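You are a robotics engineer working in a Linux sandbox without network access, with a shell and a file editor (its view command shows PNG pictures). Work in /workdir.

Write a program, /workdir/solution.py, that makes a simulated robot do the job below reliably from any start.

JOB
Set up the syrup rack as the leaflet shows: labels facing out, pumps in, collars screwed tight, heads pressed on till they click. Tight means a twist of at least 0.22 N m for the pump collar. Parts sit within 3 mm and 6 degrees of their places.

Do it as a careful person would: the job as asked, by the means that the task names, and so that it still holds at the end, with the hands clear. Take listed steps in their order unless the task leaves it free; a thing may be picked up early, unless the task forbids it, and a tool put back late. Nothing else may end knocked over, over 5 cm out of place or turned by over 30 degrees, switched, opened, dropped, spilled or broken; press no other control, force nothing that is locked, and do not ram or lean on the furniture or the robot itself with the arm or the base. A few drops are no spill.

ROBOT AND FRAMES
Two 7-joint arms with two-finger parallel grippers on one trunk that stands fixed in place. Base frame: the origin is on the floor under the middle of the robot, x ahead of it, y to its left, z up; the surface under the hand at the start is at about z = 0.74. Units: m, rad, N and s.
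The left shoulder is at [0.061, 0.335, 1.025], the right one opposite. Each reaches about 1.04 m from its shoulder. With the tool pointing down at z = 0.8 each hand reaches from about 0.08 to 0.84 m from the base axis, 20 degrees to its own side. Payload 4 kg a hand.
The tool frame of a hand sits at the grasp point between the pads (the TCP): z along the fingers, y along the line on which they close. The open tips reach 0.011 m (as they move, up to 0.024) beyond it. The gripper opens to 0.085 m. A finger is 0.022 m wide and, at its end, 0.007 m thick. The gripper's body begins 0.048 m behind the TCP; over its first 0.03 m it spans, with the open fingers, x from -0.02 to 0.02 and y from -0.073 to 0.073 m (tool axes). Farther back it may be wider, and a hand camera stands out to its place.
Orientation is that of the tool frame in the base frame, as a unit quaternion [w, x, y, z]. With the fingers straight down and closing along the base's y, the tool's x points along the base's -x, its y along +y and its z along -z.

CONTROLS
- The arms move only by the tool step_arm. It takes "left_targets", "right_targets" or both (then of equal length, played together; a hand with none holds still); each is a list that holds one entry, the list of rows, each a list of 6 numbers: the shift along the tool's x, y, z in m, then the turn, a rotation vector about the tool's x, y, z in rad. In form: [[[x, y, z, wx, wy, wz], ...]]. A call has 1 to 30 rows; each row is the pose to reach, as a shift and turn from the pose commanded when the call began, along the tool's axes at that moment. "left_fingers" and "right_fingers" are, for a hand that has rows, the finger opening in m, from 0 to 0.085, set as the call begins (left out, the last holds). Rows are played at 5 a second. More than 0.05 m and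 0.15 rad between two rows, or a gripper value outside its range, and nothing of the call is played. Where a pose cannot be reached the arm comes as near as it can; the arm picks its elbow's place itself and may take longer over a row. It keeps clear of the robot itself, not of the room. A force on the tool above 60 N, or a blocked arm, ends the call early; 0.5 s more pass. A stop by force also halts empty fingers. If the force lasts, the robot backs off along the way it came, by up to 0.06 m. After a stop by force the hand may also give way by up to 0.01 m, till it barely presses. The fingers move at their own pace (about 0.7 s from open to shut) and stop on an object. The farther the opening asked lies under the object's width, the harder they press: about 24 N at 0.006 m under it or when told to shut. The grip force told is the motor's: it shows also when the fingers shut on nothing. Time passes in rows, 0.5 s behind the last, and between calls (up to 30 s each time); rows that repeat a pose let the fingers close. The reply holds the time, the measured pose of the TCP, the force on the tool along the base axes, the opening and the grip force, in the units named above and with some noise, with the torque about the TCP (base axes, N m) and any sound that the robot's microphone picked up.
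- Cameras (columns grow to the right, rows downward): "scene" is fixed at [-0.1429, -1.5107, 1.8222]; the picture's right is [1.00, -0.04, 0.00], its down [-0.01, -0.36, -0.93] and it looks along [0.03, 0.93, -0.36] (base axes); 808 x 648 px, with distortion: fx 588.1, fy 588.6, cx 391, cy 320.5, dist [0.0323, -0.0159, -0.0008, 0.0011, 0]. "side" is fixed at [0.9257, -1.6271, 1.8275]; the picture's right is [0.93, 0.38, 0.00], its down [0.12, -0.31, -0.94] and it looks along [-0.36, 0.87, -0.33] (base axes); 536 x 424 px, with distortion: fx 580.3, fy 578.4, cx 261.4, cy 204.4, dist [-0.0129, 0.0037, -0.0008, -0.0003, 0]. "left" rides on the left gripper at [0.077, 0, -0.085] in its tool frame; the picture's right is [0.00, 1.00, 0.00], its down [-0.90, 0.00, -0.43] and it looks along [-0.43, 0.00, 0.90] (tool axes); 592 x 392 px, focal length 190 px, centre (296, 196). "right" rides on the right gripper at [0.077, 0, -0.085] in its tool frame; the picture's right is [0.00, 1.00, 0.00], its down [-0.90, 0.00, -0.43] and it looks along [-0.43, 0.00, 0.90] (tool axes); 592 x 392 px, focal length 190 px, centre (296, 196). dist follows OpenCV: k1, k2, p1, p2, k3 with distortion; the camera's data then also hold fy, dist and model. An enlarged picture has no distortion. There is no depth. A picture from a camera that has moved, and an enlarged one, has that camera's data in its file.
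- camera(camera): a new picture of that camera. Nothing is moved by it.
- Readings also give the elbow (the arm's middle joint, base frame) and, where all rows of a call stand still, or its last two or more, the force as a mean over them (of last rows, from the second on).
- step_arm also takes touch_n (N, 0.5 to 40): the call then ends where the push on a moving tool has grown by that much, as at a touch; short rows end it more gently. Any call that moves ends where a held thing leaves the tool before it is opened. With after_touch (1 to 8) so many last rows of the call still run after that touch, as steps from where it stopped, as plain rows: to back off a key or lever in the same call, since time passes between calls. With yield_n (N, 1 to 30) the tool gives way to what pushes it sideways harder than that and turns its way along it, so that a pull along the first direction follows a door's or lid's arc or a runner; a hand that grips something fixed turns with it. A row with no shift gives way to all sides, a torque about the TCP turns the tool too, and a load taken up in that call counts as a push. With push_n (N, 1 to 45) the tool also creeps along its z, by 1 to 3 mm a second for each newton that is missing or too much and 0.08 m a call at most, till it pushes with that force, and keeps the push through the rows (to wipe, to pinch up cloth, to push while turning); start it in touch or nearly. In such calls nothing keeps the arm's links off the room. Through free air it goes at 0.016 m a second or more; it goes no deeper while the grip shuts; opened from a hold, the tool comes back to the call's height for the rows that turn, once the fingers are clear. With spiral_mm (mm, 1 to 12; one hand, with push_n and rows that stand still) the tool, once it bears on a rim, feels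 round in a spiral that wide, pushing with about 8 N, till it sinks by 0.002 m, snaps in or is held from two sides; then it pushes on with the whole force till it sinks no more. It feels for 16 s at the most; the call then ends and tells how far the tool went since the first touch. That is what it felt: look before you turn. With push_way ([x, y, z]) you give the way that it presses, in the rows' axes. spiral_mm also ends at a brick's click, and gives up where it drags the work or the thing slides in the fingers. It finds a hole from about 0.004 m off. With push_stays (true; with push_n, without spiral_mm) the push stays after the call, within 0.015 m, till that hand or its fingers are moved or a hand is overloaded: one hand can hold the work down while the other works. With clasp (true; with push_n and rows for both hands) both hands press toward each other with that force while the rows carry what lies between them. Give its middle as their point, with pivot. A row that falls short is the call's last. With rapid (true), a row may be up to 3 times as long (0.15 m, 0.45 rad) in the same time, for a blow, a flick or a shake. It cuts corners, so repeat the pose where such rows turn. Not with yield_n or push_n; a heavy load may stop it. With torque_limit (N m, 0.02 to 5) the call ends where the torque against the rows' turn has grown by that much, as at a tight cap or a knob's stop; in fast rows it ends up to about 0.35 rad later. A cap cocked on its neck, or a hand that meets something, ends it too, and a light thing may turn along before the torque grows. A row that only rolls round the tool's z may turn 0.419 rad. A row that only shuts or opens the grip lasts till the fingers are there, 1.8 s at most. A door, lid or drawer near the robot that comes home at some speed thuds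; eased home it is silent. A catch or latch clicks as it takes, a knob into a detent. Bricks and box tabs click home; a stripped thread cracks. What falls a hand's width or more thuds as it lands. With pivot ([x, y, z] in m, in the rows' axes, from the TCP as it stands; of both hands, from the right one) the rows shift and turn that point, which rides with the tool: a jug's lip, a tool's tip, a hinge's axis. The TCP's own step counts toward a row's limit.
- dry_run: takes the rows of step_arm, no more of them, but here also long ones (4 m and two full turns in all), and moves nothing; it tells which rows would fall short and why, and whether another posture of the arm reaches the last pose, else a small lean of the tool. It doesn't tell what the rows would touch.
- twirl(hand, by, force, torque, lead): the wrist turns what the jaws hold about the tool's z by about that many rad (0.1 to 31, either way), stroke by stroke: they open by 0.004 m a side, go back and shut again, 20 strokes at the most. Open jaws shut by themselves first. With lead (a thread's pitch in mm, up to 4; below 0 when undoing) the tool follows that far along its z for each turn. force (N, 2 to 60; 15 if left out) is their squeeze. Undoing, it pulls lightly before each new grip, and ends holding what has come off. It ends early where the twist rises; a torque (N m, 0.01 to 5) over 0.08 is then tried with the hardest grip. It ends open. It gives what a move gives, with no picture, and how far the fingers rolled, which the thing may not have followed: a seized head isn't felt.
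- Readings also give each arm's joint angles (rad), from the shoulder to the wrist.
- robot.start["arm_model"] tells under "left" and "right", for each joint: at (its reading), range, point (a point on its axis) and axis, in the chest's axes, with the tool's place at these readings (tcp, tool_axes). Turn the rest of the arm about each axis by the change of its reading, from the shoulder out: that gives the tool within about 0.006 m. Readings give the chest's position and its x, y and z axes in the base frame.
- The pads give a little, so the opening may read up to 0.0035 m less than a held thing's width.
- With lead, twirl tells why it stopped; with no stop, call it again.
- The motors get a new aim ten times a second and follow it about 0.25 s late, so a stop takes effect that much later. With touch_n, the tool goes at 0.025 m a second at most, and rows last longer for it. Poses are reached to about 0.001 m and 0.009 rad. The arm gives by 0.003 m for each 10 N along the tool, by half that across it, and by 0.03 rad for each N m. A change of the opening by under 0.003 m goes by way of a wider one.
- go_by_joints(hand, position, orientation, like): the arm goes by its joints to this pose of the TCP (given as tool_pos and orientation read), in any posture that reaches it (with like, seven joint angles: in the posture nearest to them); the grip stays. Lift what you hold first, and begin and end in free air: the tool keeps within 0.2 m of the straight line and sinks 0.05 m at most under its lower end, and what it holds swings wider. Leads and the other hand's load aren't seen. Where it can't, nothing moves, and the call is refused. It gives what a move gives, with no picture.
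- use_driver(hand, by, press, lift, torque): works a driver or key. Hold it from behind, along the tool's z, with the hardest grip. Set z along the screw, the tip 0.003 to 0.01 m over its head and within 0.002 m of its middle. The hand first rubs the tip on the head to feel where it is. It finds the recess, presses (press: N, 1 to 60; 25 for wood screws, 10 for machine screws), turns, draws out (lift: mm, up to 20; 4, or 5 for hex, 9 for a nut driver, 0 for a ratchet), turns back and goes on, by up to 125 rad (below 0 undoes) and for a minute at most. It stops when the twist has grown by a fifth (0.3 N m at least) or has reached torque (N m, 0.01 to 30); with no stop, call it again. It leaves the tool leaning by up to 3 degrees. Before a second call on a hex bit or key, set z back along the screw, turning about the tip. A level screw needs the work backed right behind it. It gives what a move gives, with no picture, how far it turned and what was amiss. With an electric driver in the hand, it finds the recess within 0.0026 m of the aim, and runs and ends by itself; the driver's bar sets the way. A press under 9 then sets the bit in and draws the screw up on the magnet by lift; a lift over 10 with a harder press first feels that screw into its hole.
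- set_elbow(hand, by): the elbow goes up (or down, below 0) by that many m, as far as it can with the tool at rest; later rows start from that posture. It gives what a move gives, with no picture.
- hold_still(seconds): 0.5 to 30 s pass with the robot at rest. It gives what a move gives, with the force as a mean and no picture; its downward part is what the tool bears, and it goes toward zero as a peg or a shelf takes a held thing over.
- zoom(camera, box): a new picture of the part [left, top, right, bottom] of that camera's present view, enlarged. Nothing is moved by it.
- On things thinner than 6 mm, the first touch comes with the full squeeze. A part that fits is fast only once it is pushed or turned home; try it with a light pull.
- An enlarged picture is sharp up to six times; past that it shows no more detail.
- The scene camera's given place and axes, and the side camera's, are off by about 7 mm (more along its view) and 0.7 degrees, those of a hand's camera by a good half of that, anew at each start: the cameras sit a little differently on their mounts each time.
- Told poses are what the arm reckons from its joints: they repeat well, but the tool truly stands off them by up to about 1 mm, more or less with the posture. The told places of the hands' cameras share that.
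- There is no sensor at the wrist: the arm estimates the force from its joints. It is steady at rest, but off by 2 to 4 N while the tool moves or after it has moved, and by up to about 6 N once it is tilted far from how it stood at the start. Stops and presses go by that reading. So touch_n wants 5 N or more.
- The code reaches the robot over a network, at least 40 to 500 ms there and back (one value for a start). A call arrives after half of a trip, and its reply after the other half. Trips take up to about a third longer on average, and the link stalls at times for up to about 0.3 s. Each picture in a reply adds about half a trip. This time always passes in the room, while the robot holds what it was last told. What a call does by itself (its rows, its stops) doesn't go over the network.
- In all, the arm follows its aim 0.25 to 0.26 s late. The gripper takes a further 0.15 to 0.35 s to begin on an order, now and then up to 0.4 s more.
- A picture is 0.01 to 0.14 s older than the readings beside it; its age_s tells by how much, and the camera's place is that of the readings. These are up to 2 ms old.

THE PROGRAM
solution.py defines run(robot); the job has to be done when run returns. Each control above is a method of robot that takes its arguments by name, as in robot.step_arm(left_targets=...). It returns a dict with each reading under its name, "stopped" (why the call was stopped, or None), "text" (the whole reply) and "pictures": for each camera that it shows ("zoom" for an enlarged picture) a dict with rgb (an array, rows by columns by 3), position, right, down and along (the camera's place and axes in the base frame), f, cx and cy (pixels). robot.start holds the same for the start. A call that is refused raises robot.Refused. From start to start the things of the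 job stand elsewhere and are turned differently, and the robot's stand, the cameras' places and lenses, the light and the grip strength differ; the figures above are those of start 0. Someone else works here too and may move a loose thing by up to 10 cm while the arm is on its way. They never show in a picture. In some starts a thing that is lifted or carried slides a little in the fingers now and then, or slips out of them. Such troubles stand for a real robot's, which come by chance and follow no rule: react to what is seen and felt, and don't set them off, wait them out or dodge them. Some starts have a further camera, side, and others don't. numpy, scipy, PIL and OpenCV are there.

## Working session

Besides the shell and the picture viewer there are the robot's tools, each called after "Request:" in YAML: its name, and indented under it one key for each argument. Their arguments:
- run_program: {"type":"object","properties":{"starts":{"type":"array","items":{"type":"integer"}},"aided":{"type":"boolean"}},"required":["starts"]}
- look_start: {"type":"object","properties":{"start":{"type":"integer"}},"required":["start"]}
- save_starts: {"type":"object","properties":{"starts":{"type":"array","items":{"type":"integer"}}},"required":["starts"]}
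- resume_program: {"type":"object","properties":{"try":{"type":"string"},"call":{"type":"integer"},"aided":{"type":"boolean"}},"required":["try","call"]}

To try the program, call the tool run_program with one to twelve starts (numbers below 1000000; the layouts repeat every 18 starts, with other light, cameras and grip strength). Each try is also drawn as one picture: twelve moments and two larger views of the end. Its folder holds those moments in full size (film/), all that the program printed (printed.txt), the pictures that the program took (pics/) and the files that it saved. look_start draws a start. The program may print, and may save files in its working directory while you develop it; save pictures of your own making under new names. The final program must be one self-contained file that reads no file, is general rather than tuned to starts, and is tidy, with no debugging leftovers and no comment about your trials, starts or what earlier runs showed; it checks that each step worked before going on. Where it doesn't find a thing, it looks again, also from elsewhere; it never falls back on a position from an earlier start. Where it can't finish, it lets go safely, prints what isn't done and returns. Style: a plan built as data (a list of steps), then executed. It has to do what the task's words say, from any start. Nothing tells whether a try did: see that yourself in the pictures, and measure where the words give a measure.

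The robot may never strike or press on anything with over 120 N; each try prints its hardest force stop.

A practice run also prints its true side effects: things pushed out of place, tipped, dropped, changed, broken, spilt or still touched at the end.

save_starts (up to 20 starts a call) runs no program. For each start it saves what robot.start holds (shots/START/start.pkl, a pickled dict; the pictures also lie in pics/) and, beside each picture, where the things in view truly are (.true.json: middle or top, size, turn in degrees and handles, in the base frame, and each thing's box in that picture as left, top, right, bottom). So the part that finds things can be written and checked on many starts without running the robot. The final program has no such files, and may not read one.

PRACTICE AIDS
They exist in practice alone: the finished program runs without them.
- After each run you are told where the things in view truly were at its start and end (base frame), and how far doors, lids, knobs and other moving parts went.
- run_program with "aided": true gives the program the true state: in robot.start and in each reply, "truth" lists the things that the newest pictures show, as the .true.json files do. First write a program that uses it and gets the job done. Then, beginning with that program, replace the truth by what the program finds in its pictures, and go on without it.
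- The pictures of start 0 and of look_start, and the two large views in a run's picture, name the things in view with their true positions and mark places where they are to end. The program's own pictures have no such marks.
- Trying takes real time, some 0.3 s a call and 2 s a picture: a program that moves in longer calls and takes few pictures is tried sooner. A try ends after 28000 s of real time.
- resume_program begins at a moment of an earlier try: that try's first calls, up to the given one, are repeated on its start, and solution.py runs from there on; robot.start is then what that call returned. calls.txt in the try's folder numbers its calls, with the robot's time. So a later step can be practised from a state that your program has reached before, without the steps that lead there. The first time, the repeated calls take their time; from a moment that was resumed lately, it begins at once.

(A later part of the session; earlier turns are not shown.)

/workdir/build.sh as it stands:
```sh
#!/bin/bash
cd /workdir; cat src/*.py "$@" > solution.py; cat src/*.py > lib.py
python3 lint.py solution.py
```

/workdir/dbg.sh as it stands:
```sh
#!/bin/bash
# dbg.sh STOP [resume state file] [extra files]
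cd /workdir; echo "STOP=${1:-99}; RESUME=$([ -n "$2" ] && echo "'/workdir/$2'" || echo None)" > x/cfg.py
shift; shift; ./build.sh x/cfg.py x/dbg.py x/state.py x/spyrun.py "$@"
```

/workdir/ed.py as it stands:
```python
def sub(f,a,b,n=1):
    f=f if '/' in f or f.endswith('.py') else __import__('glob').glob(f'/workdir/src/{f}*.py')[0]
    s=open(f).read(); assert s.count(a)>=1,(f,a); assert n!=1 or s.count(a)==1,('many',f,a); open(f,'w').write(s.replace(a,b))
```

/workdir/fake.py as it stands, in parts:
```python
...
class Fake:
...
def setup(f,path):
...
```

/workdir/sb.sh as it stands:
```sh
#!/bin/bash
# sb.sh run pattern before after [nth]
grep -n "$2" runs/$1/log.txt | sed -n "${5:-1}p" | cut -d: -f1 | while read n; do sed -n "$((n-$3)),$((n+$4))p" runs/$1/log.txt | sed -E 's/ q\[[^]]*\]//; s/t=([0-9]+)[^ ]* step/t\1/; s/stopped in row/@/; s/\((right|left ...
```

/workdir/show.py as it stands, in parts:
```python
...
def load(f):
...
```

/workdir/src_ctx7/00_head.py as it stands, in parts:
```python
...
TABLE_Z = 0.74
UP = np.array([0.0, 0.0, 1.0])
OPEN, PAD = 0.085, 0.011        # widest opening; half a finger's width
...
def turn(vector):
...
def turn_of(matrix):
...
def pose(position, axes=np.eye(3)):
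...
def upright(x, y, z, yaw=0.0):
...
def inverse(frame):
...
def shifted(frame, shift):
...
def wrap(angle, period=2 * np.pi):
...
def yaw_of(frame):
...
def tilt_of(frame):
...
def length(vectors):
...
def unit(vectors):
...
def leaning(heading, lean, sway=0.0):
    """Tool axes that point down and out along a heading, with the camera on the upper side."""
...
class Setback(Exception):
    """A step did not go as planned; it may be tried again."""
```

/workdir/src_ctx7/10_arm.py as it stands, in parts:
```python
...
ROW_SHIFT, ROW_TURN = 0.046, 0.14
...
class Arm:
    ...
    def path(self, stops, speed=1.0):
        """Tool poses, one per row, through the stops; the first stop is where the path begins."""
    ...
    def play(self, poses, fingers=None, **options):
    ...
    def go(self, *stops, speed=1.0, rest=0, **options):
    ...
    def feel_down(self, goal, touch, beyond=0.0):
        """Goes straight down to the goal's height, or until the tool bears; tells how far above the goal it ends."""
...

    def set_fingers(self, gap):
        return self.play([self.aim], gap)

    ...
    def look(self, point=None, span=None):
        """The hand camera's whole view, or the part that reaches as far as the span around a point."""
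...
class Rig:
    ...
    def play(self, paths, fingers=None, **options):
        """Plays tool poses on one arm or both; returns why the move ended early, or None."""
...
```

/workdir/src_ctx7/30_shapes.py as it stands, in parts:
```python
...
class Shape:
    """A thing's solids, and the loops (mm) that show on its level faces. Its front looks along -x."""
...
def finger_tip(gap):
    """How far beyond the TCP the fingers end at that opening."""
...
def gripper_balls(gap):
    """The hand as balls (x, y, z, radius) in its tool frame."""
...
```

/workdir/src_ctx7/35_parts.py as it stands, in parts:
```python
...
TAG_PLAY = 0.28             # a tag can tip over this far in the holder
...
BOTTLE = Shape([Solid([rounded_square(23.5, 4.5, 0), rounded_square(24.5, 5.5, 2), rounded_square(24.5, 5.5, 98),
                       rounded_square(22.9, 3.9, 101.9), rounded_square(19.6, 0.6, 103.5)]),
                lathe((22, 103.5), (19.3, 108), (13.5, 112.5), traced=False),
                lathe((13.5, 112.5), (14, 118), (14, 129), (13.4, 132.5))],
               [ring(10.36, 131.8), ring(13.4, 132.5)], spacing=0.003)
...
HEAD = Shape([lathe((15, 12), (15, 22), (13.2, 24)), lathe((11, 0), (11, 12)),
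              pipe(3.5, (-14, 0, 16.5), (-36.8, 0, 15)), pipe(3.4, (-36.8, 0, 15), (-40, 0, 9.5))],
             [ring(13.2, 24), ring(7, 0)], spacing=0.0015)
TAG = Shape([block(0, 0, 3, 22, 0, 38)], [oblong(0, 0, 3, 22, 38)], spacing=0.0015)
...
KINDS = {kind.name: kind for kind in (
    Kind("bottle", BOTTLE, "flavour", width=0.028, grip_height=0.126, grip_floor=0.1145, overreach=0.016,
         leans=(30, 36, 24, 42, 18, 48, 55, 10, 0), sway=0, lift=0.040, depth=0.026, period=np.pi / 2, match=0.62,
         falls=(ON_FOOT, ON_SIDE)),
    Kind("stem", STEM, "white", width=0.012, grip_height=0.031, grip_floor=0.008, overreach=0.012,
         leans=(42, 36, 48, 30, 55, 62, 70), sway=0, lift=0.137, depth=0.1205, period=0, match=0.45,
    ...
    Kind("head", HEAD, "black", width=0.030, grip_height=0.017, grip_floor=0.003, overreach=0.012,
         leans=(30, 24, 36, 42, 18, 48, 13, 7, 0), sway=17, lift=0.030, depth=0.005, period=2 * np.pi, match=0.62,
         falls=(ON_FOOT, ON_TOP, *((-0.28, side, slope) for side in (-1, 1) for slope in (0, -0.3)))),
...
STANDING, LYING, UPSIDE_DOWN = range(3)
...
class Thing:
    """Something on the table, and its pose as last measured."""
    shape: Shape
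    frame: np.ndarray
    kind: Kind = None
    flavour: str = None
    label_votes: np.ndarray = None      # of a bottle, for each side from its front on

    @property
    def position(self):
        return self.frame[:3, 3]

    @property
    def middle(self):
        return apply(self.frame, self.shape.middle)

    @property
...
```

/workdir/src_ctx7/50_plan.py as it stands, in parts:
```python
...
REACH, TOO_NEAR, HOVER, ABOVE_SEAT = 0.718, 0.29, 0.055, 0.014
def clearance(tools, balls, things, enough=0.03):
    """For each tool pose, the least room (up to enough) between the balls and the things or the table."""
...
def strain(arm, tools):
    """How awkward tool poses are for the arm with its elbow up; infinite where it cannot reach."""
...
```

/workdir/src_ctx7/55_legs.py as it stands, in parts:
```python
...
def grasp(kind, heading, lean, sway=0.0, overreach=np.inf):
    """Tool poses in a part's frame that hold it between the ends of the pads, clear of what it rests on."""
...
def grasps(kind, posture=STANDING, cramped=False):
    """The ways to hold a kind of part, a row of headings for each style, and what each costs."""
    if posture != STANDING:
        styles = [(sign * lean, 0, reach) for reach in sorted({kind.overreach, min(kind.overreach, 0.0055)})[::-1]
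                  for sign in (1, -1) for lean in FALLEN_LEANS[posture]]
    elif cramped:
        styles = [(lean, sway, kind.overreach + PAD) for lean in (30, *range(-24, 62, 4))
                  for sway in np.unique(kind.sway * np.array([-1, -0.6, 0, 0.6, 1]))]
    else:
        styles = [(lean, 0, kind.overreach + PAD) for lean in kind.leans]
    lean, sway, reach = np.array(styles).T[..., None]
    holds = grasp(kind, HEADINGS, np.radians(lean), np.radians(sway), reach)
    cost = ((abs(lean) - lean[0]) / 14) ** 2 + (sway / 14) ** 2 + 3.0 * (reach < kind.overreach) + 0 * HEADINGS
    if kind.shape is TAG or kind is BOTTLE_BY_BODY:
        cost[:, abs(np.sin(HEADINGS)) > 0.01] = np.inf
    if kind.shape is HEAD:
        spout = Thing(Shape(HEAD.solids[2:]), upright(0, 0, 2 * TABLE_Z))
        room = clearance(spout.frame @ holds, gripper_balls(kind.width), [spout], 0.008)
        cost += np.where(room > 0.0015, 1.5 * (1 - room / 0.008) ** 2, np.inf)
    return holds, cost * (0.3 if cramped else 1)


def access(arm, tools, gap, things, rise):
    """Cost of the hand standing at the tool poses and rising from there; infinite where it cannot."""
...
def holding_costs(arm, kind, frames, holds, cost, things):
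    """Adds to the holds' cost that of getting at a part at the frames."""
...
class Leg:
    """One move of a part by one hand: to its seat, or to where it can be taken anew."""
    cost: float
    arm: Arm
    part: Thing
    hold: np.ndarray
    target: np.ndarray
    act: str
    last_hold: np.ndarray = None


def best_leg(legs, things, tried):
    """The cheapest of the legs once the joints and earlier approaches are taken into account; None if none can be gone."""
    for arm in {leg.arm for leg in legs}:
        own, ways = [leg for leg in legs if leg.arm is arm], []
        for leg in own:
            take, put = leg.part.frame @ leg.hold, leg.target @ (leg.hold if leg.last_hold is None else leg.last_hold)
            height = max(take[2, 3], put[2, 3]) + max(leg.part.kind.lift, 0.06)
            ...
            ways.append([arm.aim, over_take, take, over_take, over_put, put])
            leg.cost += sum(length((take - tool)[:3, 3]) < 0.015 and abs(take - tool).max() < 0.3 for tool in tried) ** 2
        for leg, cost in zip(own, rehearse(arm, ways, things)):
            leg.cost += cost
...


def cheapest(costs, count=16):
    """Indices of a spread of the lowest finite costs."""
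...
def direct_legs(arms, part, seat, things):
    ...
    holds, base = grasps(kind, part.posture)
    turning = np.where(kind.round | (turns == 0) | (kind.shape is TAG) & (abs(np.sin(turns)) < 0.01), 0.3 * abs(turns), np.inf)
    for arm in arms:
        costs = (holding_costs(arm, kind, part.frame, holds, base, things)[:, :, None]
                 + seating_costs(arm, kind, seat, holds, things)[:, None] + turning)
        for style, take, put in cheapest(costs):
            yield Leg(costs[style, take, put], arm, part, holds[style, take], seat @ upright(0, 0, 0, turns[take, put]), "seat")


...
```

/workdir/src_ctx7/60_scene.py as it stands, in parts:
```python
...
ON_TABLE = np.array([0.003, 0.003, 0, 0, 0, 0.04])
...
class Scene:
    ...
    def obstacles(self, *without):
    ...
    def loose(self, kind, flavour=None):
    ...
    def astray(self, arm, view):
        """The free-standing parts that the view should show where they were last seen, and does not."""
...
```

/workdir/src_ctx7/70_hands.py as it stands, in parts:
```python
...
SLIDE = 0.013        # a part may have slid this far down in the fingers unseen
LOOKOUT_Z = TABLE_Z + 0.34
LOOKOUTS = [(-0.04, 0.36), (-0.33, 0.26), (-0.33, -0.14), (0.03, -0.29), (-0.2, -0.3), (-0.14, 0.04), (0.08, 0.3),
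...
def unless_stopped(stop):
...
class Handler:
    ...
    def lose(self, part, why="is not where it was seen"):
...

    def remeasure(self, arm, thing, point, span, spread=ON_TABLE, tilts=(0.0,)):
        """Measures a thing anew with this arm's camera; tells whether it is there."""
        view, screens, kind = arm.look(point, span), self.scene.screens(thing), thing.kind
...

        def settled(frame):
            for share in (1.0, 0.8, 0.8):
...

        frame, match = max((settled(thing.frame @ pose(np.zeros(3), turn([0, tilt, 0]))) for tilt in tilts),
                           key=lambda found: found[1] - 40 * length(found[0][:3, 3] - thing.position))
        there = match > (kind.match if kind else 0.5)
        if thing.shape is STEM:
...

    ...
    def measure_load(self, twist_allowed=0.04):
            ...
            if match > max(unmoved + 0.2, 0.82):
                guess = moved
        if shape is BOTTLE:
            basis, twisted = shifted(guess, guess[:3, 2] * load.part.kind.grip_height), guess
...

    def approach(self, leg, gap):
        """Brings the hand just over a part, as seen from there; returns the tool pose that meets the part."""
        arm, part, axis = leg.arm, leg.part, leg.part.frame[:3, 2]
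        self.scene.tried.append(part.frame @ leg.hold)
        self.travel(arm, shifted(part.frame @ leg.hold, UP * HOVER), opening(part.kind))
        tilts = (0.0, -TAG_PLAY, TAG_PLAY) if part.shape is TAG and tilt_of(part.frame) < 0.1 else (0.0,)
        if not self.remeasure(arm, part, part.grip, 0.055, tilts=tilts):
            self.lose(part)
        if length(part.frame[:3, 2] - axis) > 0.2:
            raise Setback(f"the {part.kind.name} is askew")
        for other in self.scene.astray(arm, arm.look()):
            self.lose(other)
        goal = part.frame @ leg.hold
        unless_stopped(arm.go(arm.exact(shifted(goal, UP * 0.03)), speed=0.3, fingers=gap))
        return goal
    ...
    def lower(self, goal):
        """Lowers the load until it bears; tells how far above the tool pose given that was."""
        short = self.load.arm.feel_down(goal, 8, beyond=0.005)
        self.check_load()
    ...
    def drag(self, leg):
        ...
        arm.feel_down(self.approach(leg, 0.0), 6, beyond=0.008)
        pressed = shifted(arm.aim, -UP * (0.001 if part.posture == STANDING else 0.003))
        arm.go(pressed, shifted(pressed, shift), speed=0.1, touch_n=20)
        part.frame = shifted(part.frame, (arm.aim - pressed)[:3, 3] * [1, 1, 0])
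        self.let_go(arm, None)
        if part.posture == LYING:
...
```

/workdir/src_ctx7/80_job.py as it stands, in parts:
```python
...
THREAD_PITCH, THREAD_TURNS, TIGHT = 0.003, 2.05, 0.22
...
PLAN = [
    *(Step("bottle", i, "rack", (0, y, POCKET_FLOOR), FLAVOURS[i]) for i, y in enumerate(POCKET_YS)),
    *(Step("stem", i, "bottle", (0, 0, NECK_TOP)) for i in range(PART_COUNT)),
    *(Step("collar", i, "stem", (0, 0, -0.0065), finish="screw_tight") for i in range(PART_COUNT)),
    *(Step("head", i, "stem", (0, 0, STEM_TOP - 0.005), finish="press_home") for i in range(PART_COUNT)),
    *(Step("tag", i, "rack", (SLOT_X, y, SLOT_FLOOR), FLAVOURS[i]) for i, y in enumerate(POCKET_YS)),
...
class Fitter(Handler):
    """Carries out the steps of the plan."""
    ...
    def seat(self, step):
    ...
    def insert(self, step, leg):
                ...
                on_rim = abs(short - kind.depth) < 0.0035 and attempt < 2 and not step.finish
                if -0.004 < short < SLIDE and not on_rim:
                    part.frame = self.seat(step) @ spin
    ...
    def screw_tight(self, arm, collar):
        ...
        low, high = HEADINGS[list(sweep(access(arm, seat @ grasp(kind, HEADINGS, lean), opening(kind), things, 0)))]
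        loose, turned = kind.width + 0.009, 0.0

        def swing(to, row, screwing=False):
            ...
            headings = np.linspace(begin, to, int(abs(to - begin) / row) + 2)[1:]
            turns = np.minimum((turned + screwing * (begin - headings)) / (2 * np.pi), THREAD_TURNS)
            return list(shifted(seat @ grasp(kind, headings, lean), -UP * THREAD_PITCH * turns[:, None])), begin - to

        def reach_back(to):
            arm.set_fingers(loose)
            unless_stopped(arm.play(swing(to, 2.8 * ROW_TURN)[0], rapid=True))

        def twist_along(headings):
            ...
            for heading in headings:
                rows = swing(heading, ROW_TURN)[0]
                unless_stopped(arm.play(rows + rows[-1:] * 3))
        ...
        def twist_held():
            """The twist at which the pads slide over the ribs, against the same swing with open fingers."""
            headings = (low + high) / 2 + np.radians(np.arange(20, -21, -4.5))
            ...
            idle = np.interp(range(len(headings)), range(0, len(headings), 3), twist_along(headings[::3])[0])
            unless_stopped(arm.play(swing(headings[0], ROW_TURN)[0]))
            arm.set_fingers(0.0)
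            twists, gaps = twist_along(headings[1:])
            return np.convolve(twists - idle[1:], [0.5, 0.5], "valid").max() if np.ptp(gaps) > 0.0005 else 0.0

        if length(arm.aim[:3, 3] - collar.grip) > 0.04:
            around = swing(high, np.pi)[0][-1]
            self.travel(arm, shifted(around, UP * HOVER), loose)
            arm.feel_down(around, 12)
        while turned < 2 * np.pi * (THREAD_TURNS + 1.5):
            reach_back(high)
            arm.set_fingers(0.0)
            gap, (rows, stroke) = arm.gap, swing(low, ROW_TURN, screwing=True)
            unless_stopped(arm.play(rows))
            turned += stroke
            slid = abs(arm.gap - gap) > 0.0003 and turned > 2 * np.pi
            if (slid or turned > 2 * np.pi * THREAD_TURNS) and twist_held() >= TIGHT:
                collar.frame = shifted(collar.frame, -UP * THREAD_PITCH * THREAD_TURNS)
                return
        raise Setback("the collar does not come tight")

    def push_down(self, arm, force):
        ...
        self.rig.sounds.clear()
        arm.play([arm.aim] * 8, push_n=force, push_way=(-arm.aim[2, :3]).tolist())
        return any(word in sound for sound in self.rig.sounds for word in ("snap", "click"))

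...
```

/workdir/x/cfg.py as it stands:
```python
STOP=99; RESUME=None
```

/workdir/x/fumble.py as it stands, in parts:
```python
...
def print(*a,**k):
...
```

View /workdir/v/a.png

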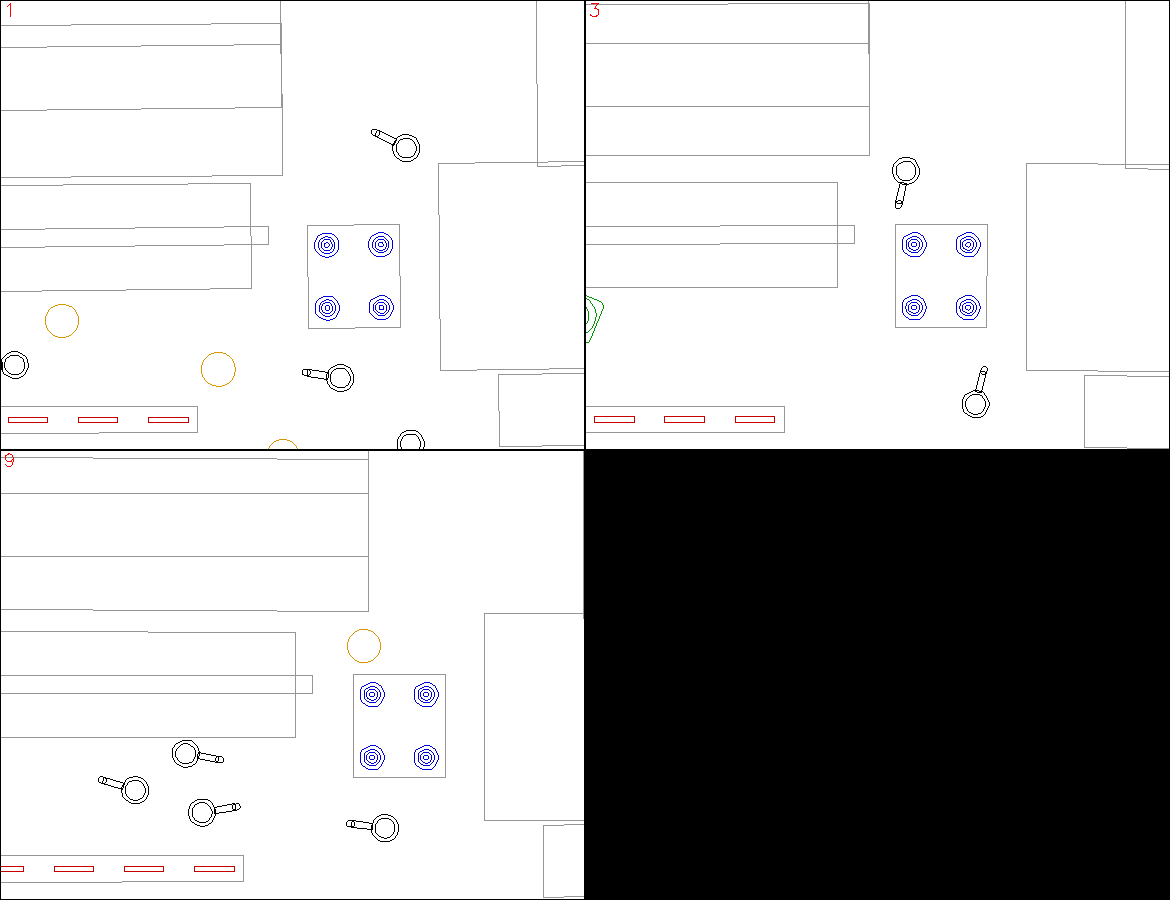

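```bash
cd /workdir && cat > t.py <<'E'
exec(open('fake.py').read().split("if __name__")[0])
for n,kn,xy in ((3,'head',(.81,-.206)),(9,'collar',(.782,-.253)),(9,'head',(.663,-.055)),(1,'head',(.836,-.3))):
    r=Fake(); f=setup(Fitter(r),'st/%02d.pkl'%n); scene=f.scene; kind=KINDS[kn]
    p=min(scene.loose(kind),key=lambda p:length(p.position[:2]-xy))
    bare=[*scene.fixtures.values(), *scene.zones]
    later = bare+[Thing(BOTTLE, f.seat(s)) for s in PLAN if s.part == "bottle"]
    H,L=np.meshgrid(np.radians(np.arange(-180,180,5)),np.radians(np.arange(-60,72,3)))
    for nmm,th in(('now',scene.obstacles(p)),('later',later)):
      print(n,kn,nmm)
      for sw in (0,10,-10,17,-17,24,-24,32,-32):
        holds=grasp(kind,H.ravel(),L.ravel(),np.radians(sw)+0*H.ravel(),kind.overreach+PAD); tools=p.frame@holds
        ok=np.min([np.maximum(strain(a,tools),strain(a,shifted(tools,UP*HOVER))) for a in f.rig.arms],0)<np.inf
        if kn=='head':
            spout = Thing(Shape(HEAD.solids[2:]), upright(0, 0, 2 * TABLE_Z)); ok&=clearance(spout.frame @ holds, gripper_balls(kind.width), [spout], 0.008)>.0015
        out=[]
        for g in (.011,.005):
            room=np.min([clearance(shifted(tools[ok],UP*u),gripper_balls(kind.width+g),th) for u in (0,HOVER)],0); i=room.argmax(); T=tools[ok][i]
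            out.append('room %.1f head %.0f lean %.0f'%(room[i]*1e3,np.degrees(wrap(H.ravel()[ok][i]+yaw_of(p.frame))),np.degrees(L.ravel()[ok][i])))
        print('   sway',sw,*out,sep=' | ')
E
python3 t.py
```

```text
3 head now
   sway | 0 | room -1.6 head 153 lean -12 | room -1.6 head 153 lean -12
   sway | 10 | room -0.9 head 158 lean -18 | room -0.9 head 158 lean -18
   sway | -10 | room -0.9 head -22 lean 18 | room -0.9 head -22 lean 18
   sway | 17 | room 2.7 head 163 lean -21 | room 2.7 head 163 lean -21
   sway | -17 | room 2.7 head -17 lean 21 | room 2.7 head -17 lean 21
   sway | 24 | room 6.4 head 168 lean -24 | room 6.6 head 168 lean -24
   sway | -24 | room 6.4 head -12 lean 24 | room 6.6 head -12 lean 24
   sway | 32 | room 8.0 head 173 lean -24 | room 9.7 head 173 lean -24
   sway | -32 | room 10.0 head 3 lean 18 | room 11.1 head -2 lean 21
3 head later
   sway | 0 | room -1.6 head 153 lean -12 | room -1.6 head 153 lean -12
   sway | 10 | room -0.9 head 158 lean -18 | room -0.9 head 158 lean -18
   sway | -10 | room -0.9 head -22 lean 18 | room -0.8 head 143 lean -3
   sway | 17 | room 2.7 head 163 lean -21 | room 2.7 head 163 lean -21
   sway | -17 | room 2.7 head -17 lean 21 | room 2.7 head -17 lean 21
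   sway | 24 | room -1.5 head 178 lean -18 | room -0.4 head 178 lean -18
   sway | -24 | room 0.6 head 3 lean 15 | room 1.6 head 3 lean 15
   sway | 32 | room -7.0 head 33 lean 27 | room -7.0 head 33 lean 27
   sway | -32 | room -2.0 head 8 lean 24 | room -1.7 head 8 lean 24
9 collar now
   sway | 0 | room -10.5 head -70 lean 51 | room -7.9 head -70 lean 57
   sway | 10 | room -8.8 head -85 lean 39 | room -7.8 head -80 lean 48
   sway | -10 | room -8.8 head 95 lean -39 | room -8.0 head -65 lean 60
   sway | 17 | room -7.9 head 165 lean -12 | room -5.4 head -90 lean 42
   sway | -17 | room -6.1 head 80 lean -30 | room -4.9 head 80 lean -30
   sway | 24 | room -1.2 head 175 lean -12 | room -1.2 head 175 lean -12
   sway | -24 | room -1.2 head -5 lean 12 | room -1.2 head -5 lean 12
   sway | 32 | room 0.8 head 180 lean -12 | room 1.2 head 180 lean -12
   sway | -32 | room 6.2 head 20 lean 0 | room 6.2 head 20 lean 0
9 collar later
   sway | 0 | room -12.9 head 65 lean 6 | room -12.9 head 65 lean 6
   sway | 10 | room -12.3 head -100 lean 18 | room -10.6 head -100 lean 18
   sway | -10 | room -13.8 head -20 lean 9 | room -13.8 head -20 lean 9
   sway | 17 | room -3.8 head -110 lean 21 | room -4.1 head -110 lean 21
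   sway | -17 | room -7.9 head -15 lean 12 | room -7.6 head -15 lean 12
   sway | 24 | room -4.5 head 175 lean -12 | room -3.5 head 175 lean -12
   sway | -24 | room -3.4 head 5 lean 6 | room -2.4 head 5 lean 6
   sway | 32 | room -10.6 head -105 lean 21 | room -10.6 head -105 lean 21
   sway | -32 | room -4.1 head 20 lean 6 | room -3.8 head 20 lean 6
9 head now
   sway | 0 | room -7.2 head 40 lean 0 | room -5.2 head 40 lean 0
   sway | 10 | room -4.7 head -145 lean -51 | room -5.0 head -140 lean 9
   sway | -10 | room -4.7 head 35 lean 51 | room -4.7 head 40 lean 60
   sway | 17 | room -1.5 head -150 lean -36 | room -0.9 head -155 lean 18
   sway | -17 | room 2.1 head 15 lean 54 | room 1.3 head 15 lean 54
   sway | 24 | room 6.8 head -180 lean 0 | room 6.8 head -180 lean 0
   sway | -24 | room 6.8 head 0 lean 0 | room 6.8 head 0 lean 0
   sway | 32 | room 7.3 head -175 lean -15 | room 7.1 head -180 lean 0
   sway | -32 | room 7.3 head 5 lean 15 | room 7.1 head 0 lean 0
9 head later
   sway | 0 | room -7.2 head 40 lean 0 | room -5.2 head 40 lean 0
   sway | 10 | room -4.7 head -145 lean -51 | room -4.9 head -150 lean -42
   sway | -10 | room -4.7 head 35 lean 51 | room -4.7 head 40 lean 60
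   sway | 17 | room 1.5 head -165 lean -48 | room 0.6 head -165 lean -48
   sway | -17 | room 2.2 head 15 lean 54 | room 1.3 head 15 lean 54
   sway | 24 | room 7.1 head -175 lean -45 | room 6.8 head -180 lean 0
   sway | -24 | room 7.9 head 5 lean 63 | room 6.9 head 5 lean 63
   sway | 32 | room 9.0 head -165 lean -45 | room 7.8 head -170 lean -45
   sway | -32 | room 9.4 head 10 lean 57 | room 8.4 head 10 lean 60
1 head now
   sway | 0 | room -14.5 head 29 lean 15 | room -14.5 head 29 lean 15
   sway | 10 | room -1.1 head -71 lean 15 | room -0.3 head -71 lean 15
   sway | -10 | room 4.4 head 29 lean 9 | room 4.4 head 29 lean 9
   sway | 17 | room 2.4 head -71 lean 9 | room 2.4 head -71 lean 9
   sway | -17 | room 12.5 head 39 lean 3 | room 12.5 head 39 lean 3
   sway | 24 | room -4.5 head -71 lean 6 | room -4.5 head -71 lean 6
   sway | -24 | room 10.5 head 44 lean -3 | room 10.5 head 44 lean -3
   sway | 32 | room -5.4 head -106 lean 30 | room -5.4 head -106 lean 30
   sway | -32 | room 1.7 head 44 lean -6 | room 1.7 head 44 lean -6
1 head later
   sway | 0 | room -14.5 head 29 lean 15 | room -14.5 head 29 lean 15
   sway | 10 | room -1.1 head -71 lean 15 | room -0.3 head -71 lean 15
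   sway | -10 | room 4.4 head 29 lean 9 | room 4.4 head 29 lean 9
   sway | 17 | room 3.0 head -71 lean 12 | room 3.0 head -71 lean 12
   sway | -17 | room 12.5 head 39 lean 3 | room 12.5 head 39 lean 3
   sway | 24 | room 1.7 head -116 lean 12 | room 2.5 head -116 lean 12
   sway | -24 | room 10.5 head 44 lean -3 | room 10.5 head 44 lean -3
   sway | 32 | room -2.8 head -126 lean 9 | room -2.8 head -126 lean 9
   sway | -32 | room 2.5 head 44 lean -6 | room 2.5 head 44 lean -6
```

```bash
cd /workdir
grep -n "def measure_standing" -A22 src/40_find.py; grep -n "def recognise" -A18 src/40_find.py; grep -n "^def fit" -A48 src/30_shapes.py; ./sb.sh 021_start63 "DRAG" 0 14 1 | cut -c1-170; cat x/only.py
```

```text
82:def measure_standing(view, kind, position, screens=()):
83-    """The best fit of an upright part near that position, at any turn."""
84-    spread = np.array([0.002, 0.002, 0, 0, 0, 0 if kind.round else 0.12])
85-    yaws = [0.0] if kind.round else np.arange(0, kind.period - 0.01, np.radians(15))
86-    frame, _ = max((fit(kind.shape, upright(*position, yaw), [view], spread, screens=screens, reach=0.006)
87-                    for yaw in yaws), key=lambda found: found[1])
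88-    return fit(kind.shape, frame, [view], spread * 0.5, screens=screens)
89-
90-
91-def measure_leaflet(views, rack):
92-    guesses = [rack.frame @ shifted(LEAFLET_ON_RACK, [x, y, 0]) for x in (-0.007, 0.007) for y in np.linspace(-0.05, 0.05, 11)]
93-    spread = np.array([0.005, 0.005, 0, 0, 0, 0.02])
94-    return max((fit(SHEET, guess, views, spread, screens=[rack], reach=0.012) for guess in guesses),
95-               key=lambda found: found[1])[0]
96-
97-
98-def flavour_of(hue, saturation):
99-    """The flavour whose colour most of the pixels have, or None."""
100-    shares = {name: np.mean(has_hue(hue, wanted) & (saturation > 0.33)) for name, wanted in HUES.items()}
101-    best = max(shares, key=shares.get)
102-    return best if shares[best] > 0.22 else None
103-
104-
105:def recognise(view, kind, frame, screens):
106-    """The part at that pose, if the colours there fit its kind."""
107-    hue, saturation, brightness = colours_of(view, kind.shape, frame, screens)
108-    flavour = flavour_of(hue, saturation)
109-    fits = {"flavour": flavour is not None,
110-            "brass": flavour == "banana",
111-            "black": np.median(saturation) < 0.3 and np.percentile(brightness, 15) < 100,
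112-            "white": np.percentile(saturation, 65) < 0.3 and np.percentile(brightness, 80) > 70}[kind.colour]
113-    return Thing(kind.shape, frame, kind, flavour if kind.colour == "flavour" else None) if fits else None
114-
115-
116-def label_slant(frame, eye):
117-    """How steeply an eye looks onto a bottle's front."""
118-    return np.arcsin(-unit(apply(inverse(frame), eye) - LABEL.mean((0, 1)))[..., 0])
119-
120-
121-def shows_label(view, frame, screens):
122-    """Whether the front of a bottle at that pose bears the label; None where the view cannot tell."""
123-    points = apply(frame, LABEL.reshape(-1, 3))
176:def fit(shape, guess, views, spread, basis=None, screens=(), reach=0.004):
177-    """Lays a thing's outline on the edges in the views.
178-
179-    The pose may shift along and turn about the axes of the basis by about the spread; edges are
180-    looked for as far as the reach. Returns the pose and the share of its outline that lies on edges.
181-    """
182-    basis = pose(guess[:3, 3]) if basis is None else basis
183-    spread, state = np.maximum(spread, 1e-6), np.zeros(6)
184-    inner, match = inverse(basis) @ guess, 0.0
185-
186-    def placed(change):
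187-        return basis @ mounted(change) @ inner
188-
189-    for searching, share in ((True, 1.0), (False, 0.2), (False, 0.1)):
190-        frame, strengths, jacobians, grains = placed(state), [], [], []
191-        nudged = np.stack([placed(state + 1e-5 * e) for e in np.eye(6)])
192-        sizes = [length(apply(frame, shape.middle) - view.eye) / view.focal for view in views]
193-        span = max(reach * share, 2.5 * min(sizes))
194-        offsets = np.linspace(-span, span, int(np.clip(4 * span / min(sizes), 11, 91)))
195-        for view, size in zip(views, sizes):
196-            points, normals = outline(shape, frame, view, screens)
197-            if len(points):
198-                pixels = view.project(apply(frame, points))
199-                strengths.append(edge_strength(view, pixels, normals, offsets / size))
200-                jacobians.append(((view.project(apply(nudged, points)) - pixels) * normals).sum(-1).T * size / 1e-5)
201-                grains.append(np.full(len(points), 0.0002 + 0.5 * size))
202-        if sum(map(len, grains)) < 10:
203-            return guess, 0.0
204-        strength, jacobian, grain = np.concatenate(strengths), np.concatenate(jacobians), np.concatenate(grains)
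205-        if searching:
206-            state += best_shift(strength, offsets, jacobian, spread)
207-        else:
208-            misses, height = peaks(strength, offsets, np.exp(-0.5 * (offsets / span) ** 2))
209-            step = robust_step(jacobian, misses, height * (height > 0.2), state, spread, grain)
210-            state += step
211-            match = np.mean(np.clip(4 * height - 0.8, 0, 1) * (abs(misses - jacobian @ step) < 2 * grain))
212-    return placed(state), float(match)
213-
    LEG collar r cost 24.5 lean 6 take 23 put 23 sway 34 DRAG(0.7818 -0.2533 0.7400 y-0 t0.0)(0.7646 -0.2117 0.7400 y-0 t0.0)
40 t52 L=8 | [0.3594,0.5698,1.0993] F[0.8,1.0,0.3] T[-0.11,0.13,0] g0.0851/0.1
41 t56 R=17 Rfingers=0.0485 | [0.7828,-0.2415,0.8379] F[-0.5,1.1,-0.6] T[-0.23,-0.33,-0.07] g0.0485/0.1
42 zoom right 3.4
    remeasure True collar 0.99 [0.6,1.8,0,0,0,0]
43 camera right 1.0
44 t58 R=2 Rfingers=0.0 | [0.7846,-0.2415,0.8119] F[-1.3,0.5,-1.0] T[-0.27,-0.44,-0.04] g0.0/33.1
45 t61 touch_n=6 R=6 | [0.7854,-0.2411,0.7799] F[-2.0,-1.1,1.2] T[0.03,-0.45,0.08] g0.0/32.8 @ 6  TOUCH
46 t64 touch_n=20 R=11 | [0.7677,-0.1995,0.7806] F[-2.7,2.4,9.2] T[-0.63,-0.25,-0.2] g0.0/33.3
47 t65 R=1 | [0.7677,-0.1993,0.7805] F[-0.8,0.1,4.2] T[-0.32,-0.28,-0.08] g0.0/33.2
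48 t66 R=3 | [0.7681,-0.1994,0.8336] F[-1.7,1.4,-1.7] T[-0.42,-0.34,-0.01] g0.0/32.7
    STEP 0 bottle of the caramel syrup call 48
49 t71 R=17 | [0.3594,-0.5709,1.0993] F[0.6,2.1,-1.4] T[-0.42,-0.11,0.04] g0.0/32.5
50 t72 L=5 Lfingers=0.085 | [0.4646,0.5242,0.9586] F[-0.7,-0.2,-0.4] T[0.17,-0.19,-0.02] g0.0851/0.2
51 zoom left 2.6

CAP=35; PLAN[:]=[s for s in PLAN if s.part in('bottle','tag')]
```

```bash
cd /workdir && cat > t.py <<'E'
from ed import sub
sub('35','leans=(30, 24, 36, 42, 18, 48, 13, 7, 0), sway=17','leans=(30, 24, 36, 42, 18, 48, 13, 7, 0), sway=21')
sub('55','np.array([-1, -0.6, 0, 0.6, 1])','np.array([-1, -0.8, -0.5, 0, 0.5, 0.8, 1])')
sub('35',"from its front on\n","from its front on\n    turns: float = 0.0                  # of a collar, how far it has been screwed on\n")
sub('55','''    turning = np.where(kind.round | (turns == 0) | (kind.shape is TAG) & (abs(np.sin(turns)) < 0.01), 0.3 * abs(turns), np.inf)
''','''    alike = kind.round | (turns == 0) | (kind.shape is TAG) & (abs(np.sin(turns)) < 0.01)
    turning = np.where(alike, (0.3 if kind.round else 1.5) * abs(turns), np.inf)
''')
sub('55','''    for arm in arms:
        near = tools[np.argsort(access(arm, tools, 0.0, things, 0))[:30]]
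        costs = access(arm, shifted(near[:, None, None], ways[:, ::2]), 0.0, things, 0).max(2) + onward
        for tool, way in cheapest(costs):
            yield Leg(15 + costs[tool, way], arm, part, inverse(part.frame) @ near[tool], ends[way], "drag")
''','''    if part.shape is HEAD and part.posture == STANDING:
        ways = ways - 0.009 * unit(ways[:, -1:])        # drawn by its middle, it would tip over
    for arm in arms:
        near = shifted(tools[np.argsort(access(arm, tools, 0.0, things, 0))[:30], None, None], ways[:, ::2])
        costs = access(arm, near, 0.0, things, 0).max(2) + onward
        for tool, way in cheapest(costs):
            yield Leg(15 + costs[tool, way], arm, part, inverse(part.frame) @ near[tool, way, 0], ends[way], "drag")
''')
sub('10','''    def set_fingers(self, gap):
''','''    def press_down(self, force, shift=0.0):
        """Presses down with that force, and keeps it up along a shift."""
        rows = [self.aim] * 7 + list(self.path([self.aim, shifted(self.aim, shift)], 0.07))
        return self.play(rows, push_n=force, push_way=(-self.aim[2, :3]).tolist())

    def set_fingers(self, gap):
''')
sub('80','''        arm.play([arm.aim] * 8, push_n=force, push_way=(-arm.aim[2, :3]).tolist())
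''','''        arm.press_down(force)
''')
sub('70','''        pressed = shifted(arm.aim, -UP * (0.001 if part.posture == STANDING else 0.003))
        arm.go(pressed, shifted(pressed, shift), speed=0.1, touch_n=20)
        part.frame = shifted(part.frame, (arm.aim - pressed)[:3, 3] * [1, 1, 0])
''','''        begin = arm.tool
        arm.press_down(7, shift)
        part.frame = shifted(part.frame, (arm.tool - begin)[:3, 3] * [1, 1, 0])
''')
sub('70','''    target: np.ndarray


def unless''','''    target: np.ndarray
    slid: float = 0.0       # the camera tells only roughly how far it has slid


def unless''')
sub('70','''                guess = moved
''','''                guess, load.slid = moved, load.slid + abs(moved - guess)[2, 3]
''')
sub('70','feel_down(goal, 8, beyond=0.005)','feel_down(goal, 8, beyond=0.005 + self.load.slid)')
sub('80','if -0.004 < short < SLIDE and not on_rim','if -0.004 - self.load.slid < short < SLIDE and not on_rim')
sub('70','''        arm, part, axis = leg.arm, leg.part, leg.part.frame[:3, 2]
''','''        arm, part, planned = leg.arm, leg.part, leg.part.frame
''')
sub('70','''        tilts = (0.0, -TAG_PLAY, TAG_PLAY) if part.shape is TAG and tilt_of(part.frame) < 0.1 else (0.0,)
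        if not self.remeasure(arm, part, part.grip, 0.055, tilts=tilts):
            self.lose(part)
        if length(part.frame[:3, 2] - axis) > 0.2:
            raise Setback(f"the {part.kind.name} is askew")
        for other in self.scene.astray(arm, arm.look()):
            self.lose(other)
        goal = part.frame @ leg.hold
''','''        others = MAY_HAVE_TURNED.get(part.shape, ()) if tilt_of(planned) < 0.1 else ()
        if not self.remeasure(arm, part, part.grip, 0.055, turns=others):
            self.lose(part)
        goal = part.frame @ leg.hold
        if length(turn_of((part.frame @ inverse(planned))[:3, :3])) > 0.2:
            raise Setback(f"the {part.kind.name} is askew")
        if clearance(goal, gripper_balls(arm.gap if gap is None else gap), self.scene.obstacles(part)) < -0.0015:
            raise Setback(f"the {part.kind.name} is in too tight a spot")
        for other in self.scene.astray(arm, arm.look()):
            self.lose(other)
''')
sub('70','spread=ON_TABLE, tilts=(0.0,)):\n        """Measures a thing anew with this arm\'s camera; tells whether it is there."""','spread=ON_TABLE, turns=()):\n        """Measures a thing anew with this arm\'s camera, if in doubt also at other turns; tells whether it is there."""')
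sub('70','''        frame, match = max((settled(thing.frame @ pose(np.zeros(3), turn([0, tilt, 0]))) for tilt in tilts),
                           key=lambda found: found[1] - 40 * length(found[0][:3, 3] - thing.position))
''','''        fits = [settled(thing.frame)]
        if fits[0][1] < 0.85 or thing.shape is TAG:
            fits += [settled(thing.frame @ pose(np.zeros(3), turn(vector))) for vector in turns]
        frame, match = max(fits, key=lambda found: found[1] + 0.05 * (found is fits[0])
                           - 40 * length(found[0][:3, 3] - thing.position))
''')
sub('70','''LOOKOUT_Z = ''','''MAY_HAVE_TURNED = {TAG: [(0, -TAG_PLAY, 0), (0, TAG_PLAY, 0)], HEAD: np.outer(np.radians(np.arange(12, 360, 12)), UP)}
LOOKOUT_Z = ''')
sub('55','''            leg.cost += sum(length((take - tool)[:3, 3]) < 0.015 and abs(take - tool).max() < 0.3 for tool in tried) ** 2
''','''            repeats = sum(length((take - tool)[:3, 3]) < 0.015 and abs(take - tool).max() < 0.3 for tool in tried)
            leg.cost += (1 + 0.2 * leg.cost) * repeats ** 2
''')
# screwing
sub('80','''        loose, turned = kind.width + 0.009, 0.0
''','''        loose, ripple, collar.turns = kind.width + 0.009, 0.0, min(collar.turns, THREAD_TURNS)
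''')
sub('80','''            turns = np.minimum((turned + screwing * (begin - headings)) / (2 * np.pi), THREAD_TURNS)
            return list(shifted(seat @ grasp(kind, headings, lean), -UP * THREAD_PITCH * turns[:, None])), begin - to
''','''            turns = np.minimum(collar.turns + screwing * (begin - headings) / (2 * np.pi), THREAD_TURNS)
            return list(shifted(seat @ grasp(kind, headings, lean), -UP * THREAD_PITCH * turns[:, None]))
''')
sub('80','swing(to, 2.8 * ROW_TURN)[0]','swing(to, 2.8 * ROW_TURN)')
sub('80','swing(heading, ROW_TURN)[0]','swing(heading, ROW_TURN)')
sub('80','swing(headings[0], ROW_TURN)[0]','swing(headings[0], ROW_TURN)')
sub('80','swing(high, np.pi)[0][-1]','swing(high, np.pi)[-1]')
sub('80','''"""The twist at which the pads slide over the ribs, against the same swing with open fingers."""''','''"""The twist against that of the same swing with open fingers, and how the opening ripples over the ribs."""''')
sub('80','''"valid").max() if np.ptp(gaps) > 0.0005 else 0.0''','''"valid").max(), np.ptp(gaps)''')
sub('80','''        while turned < 2 * np.pi * (THREAD_TURNS + 1.5):
            reach_back(high)
            arm.set_fingers(0.0)
            gap, (rows, stroke) = arm.gap, swing(low, ROW_TURN, screwing=True)
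            unless_stopped(arm.play(rows))
            turned += stroke
            slid = abs(arm.gap - gap) > 0.0003 and turned > 2 * np.pi
            if (slid or turned > 2 * np.pi * THREAD_TURNS) and twist_held() >= TIGHT:
                collar.frame = shifted(collar.frame, -UP * THREAD_PITCH * THREAD_TURNS)
                return
''','''        while collar.turns < THREAD_TURNS + 1.5:
            reach_back(high)
            arm.set_fingers(0.0)
            gap = arm.gap
            unless_stopped(arm.play(swing(low, ROW_TURN, screwing=True)))
            collar.turns += (high - low) / (2 * np.pi)
            if collar.turns > (1 if abs(arm.gap - gap) > 0.0003 else THREAD_TURNS):
                twist, rippled = twist_held()
                ripple += rippled
                if twist >= TIGHT and ripple > 0.0005:
                    collar.frame = shifted(collar.frame, -UP * THREAD_PITCH * THREAD_TURNS)
                    return
''')
E
python3 t.py && ./build.sh && python3 fake.py st/01.pkl st/03.pkl st/09.pkl | grep -v "^   J[lr]"| sed -E 's/([0-9]\.[0-9]{3})[0-9]/\1/g; s/ 0.740 / /g; s/ t0.0//g'
```

```text
== st/01.pkl t=918 calls=422 cpu=14
   head r cost 13.6 lean 0 take 44 put 90 sway 21 STAGE(0.836 -0.300 y-116)(0.460 -0.010 y-70) 
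== st/03.pkl t=955 calls=439 cpu=16
   che.bottle l cost 6.8 lean 24 take -44 put 50 sway -0 STAGE(0.717 0.459 y-144)(0.800 0.410 y-50) 
   head l cost 7.2 lean 24 take -24 put -90 sway -0 STAGE(0.551 -0.283 y166)(0.440 -0.010 y100) 
   head r cost 16.5 lean 16 take 4 put 76 sway 21 STAGE(0.810 -0.206 y-12)(0.620 0.250 y60) 
== st/09.pkl t=957 calls=436 cpu=18
   collar r cost 24.1 lean 6 take 13 put 13 sway 34 DRAG(0.782 -0.253 y-0)(0.765 -0.212 y-0) 
   ROOM-8.0 x3
   collar r cost 12.4 lean 27 take -70 put -20 sway 0 STAGE(0.765 -0.212 y-0)(0.620 -0.170 y50) 
   head r cost 15.0 lean 40 take 27 put 37 sway 21 STAGE(0.663 -0.055 y80)(0.580 0.270 y90) 
```

```bash
cd /workdir && cat > t.py <<'E'
from ed import sub
sub('55','''    back = np.clip(corner - overreach, 0, None) * np.sign(lean)
    middle = np.stack(np.broadcast_arrays(-back * np.cos(heading), -back * np.sin(heading), height), -1)
    return pose(middle, leaning(heading, lean, sway)) @ pose(UP * (PAD - finger_tip(kind.width)))
''','''    back, aside = np.clip(corner - overreach, 0, None) * np.sign(lean), (height - kind.grip_height) * np.tan(sway)
    pads = pose(np.stack(np.broadcast_arrays(-back, -aside, height), -1), leaning(0.0, lean, sway))
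    return rotation(np.multiply.outer(heading, UP)) @ pads @ pose(UP * (PAD - finger_tip(kind.width)))
''')
sub('00','''def upright(''','''def rotation(vector):
    return pose(np.zeros(3), turn(vector))


def upright(''')
sub('70','pose(np.zeros(3), turn(vector))','rotation(vector)')
sub('80','''                shut_in = [part for part in scene.loose(kind) if all(
                    holding_costs(arm, kind, part.frame, *grasps(kind, part.posture, cramped), later).min() == np.inf
                    for cramped in (False, True) for arm in self.rig.arms)]
''','''                shut_in = [part for part in scene.loose(kind) if all(
                    holding_costs(arm, kind, part.frame, *grasps(kind, part.posture), later).min() > 6
                    for arm in self.rig.arms)]
''')
sub('80','that the bottles in the rack would shut in','that would be hard to get at with the bottles in the rack')
E
python3 t.py && ./build.sh && python3 fake.py st/01.pkl st/03.pkl st/09.pkl | grep -v "^   J[lr]"| sed -E 's/([0-9]\.[0-9]{3})[0-9]/\1/g; s/ 0.740 / /g; s/ t0.0//g'; grep -n "np.zeros(3), turn" src/*.py
```

```text
== st/01.pkl t=899 calls=420 cpu=7
   head r cost 13.1 lean 4 take 45 put 81 sway 17 STAGE(0.836 -0.300 y-116)(0.620 -0.010 y-80) 
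== st/03.pkl t=917 calls=427 cpu=10
   head r cost 13.2 lean 24 take -3 put 19 sway 21 STAGE(0.810 -0.206 y-12)(0.620 -0.070 y10) 
   che.bottle l cost 6.7 lean 24 take -44 put 50 sway -0 STAGE(0.717 0.459 y-144)(0.800 0.410 y-50) 
== st/09.pkl t=957 calls=436 cpu=13
   collar r cost 24.1 lean 6 take 13 put 13 sway 34 DRAG(0.782 -0.253 y-0)(0.765 -0.212 y-0) 
   ROOM-8.0 x3
   collar r cost 12.4 lean 27 take -70 put -20 sway 0 STAGE(0.765 -0.212 y-0)(0.620 -0.170 y50) 
   head l cost 16.3 lean -16 take 15 put -16 sway 21 STAGE(0.663 -0.055 y80)(0.620 0.110 y50) 
src/00_head.py:41:    return pose(np.zeros(3), turn(vector))
```

```bash
cd /workdir && ./dbg.sh 0
```

```text
(no output)
```

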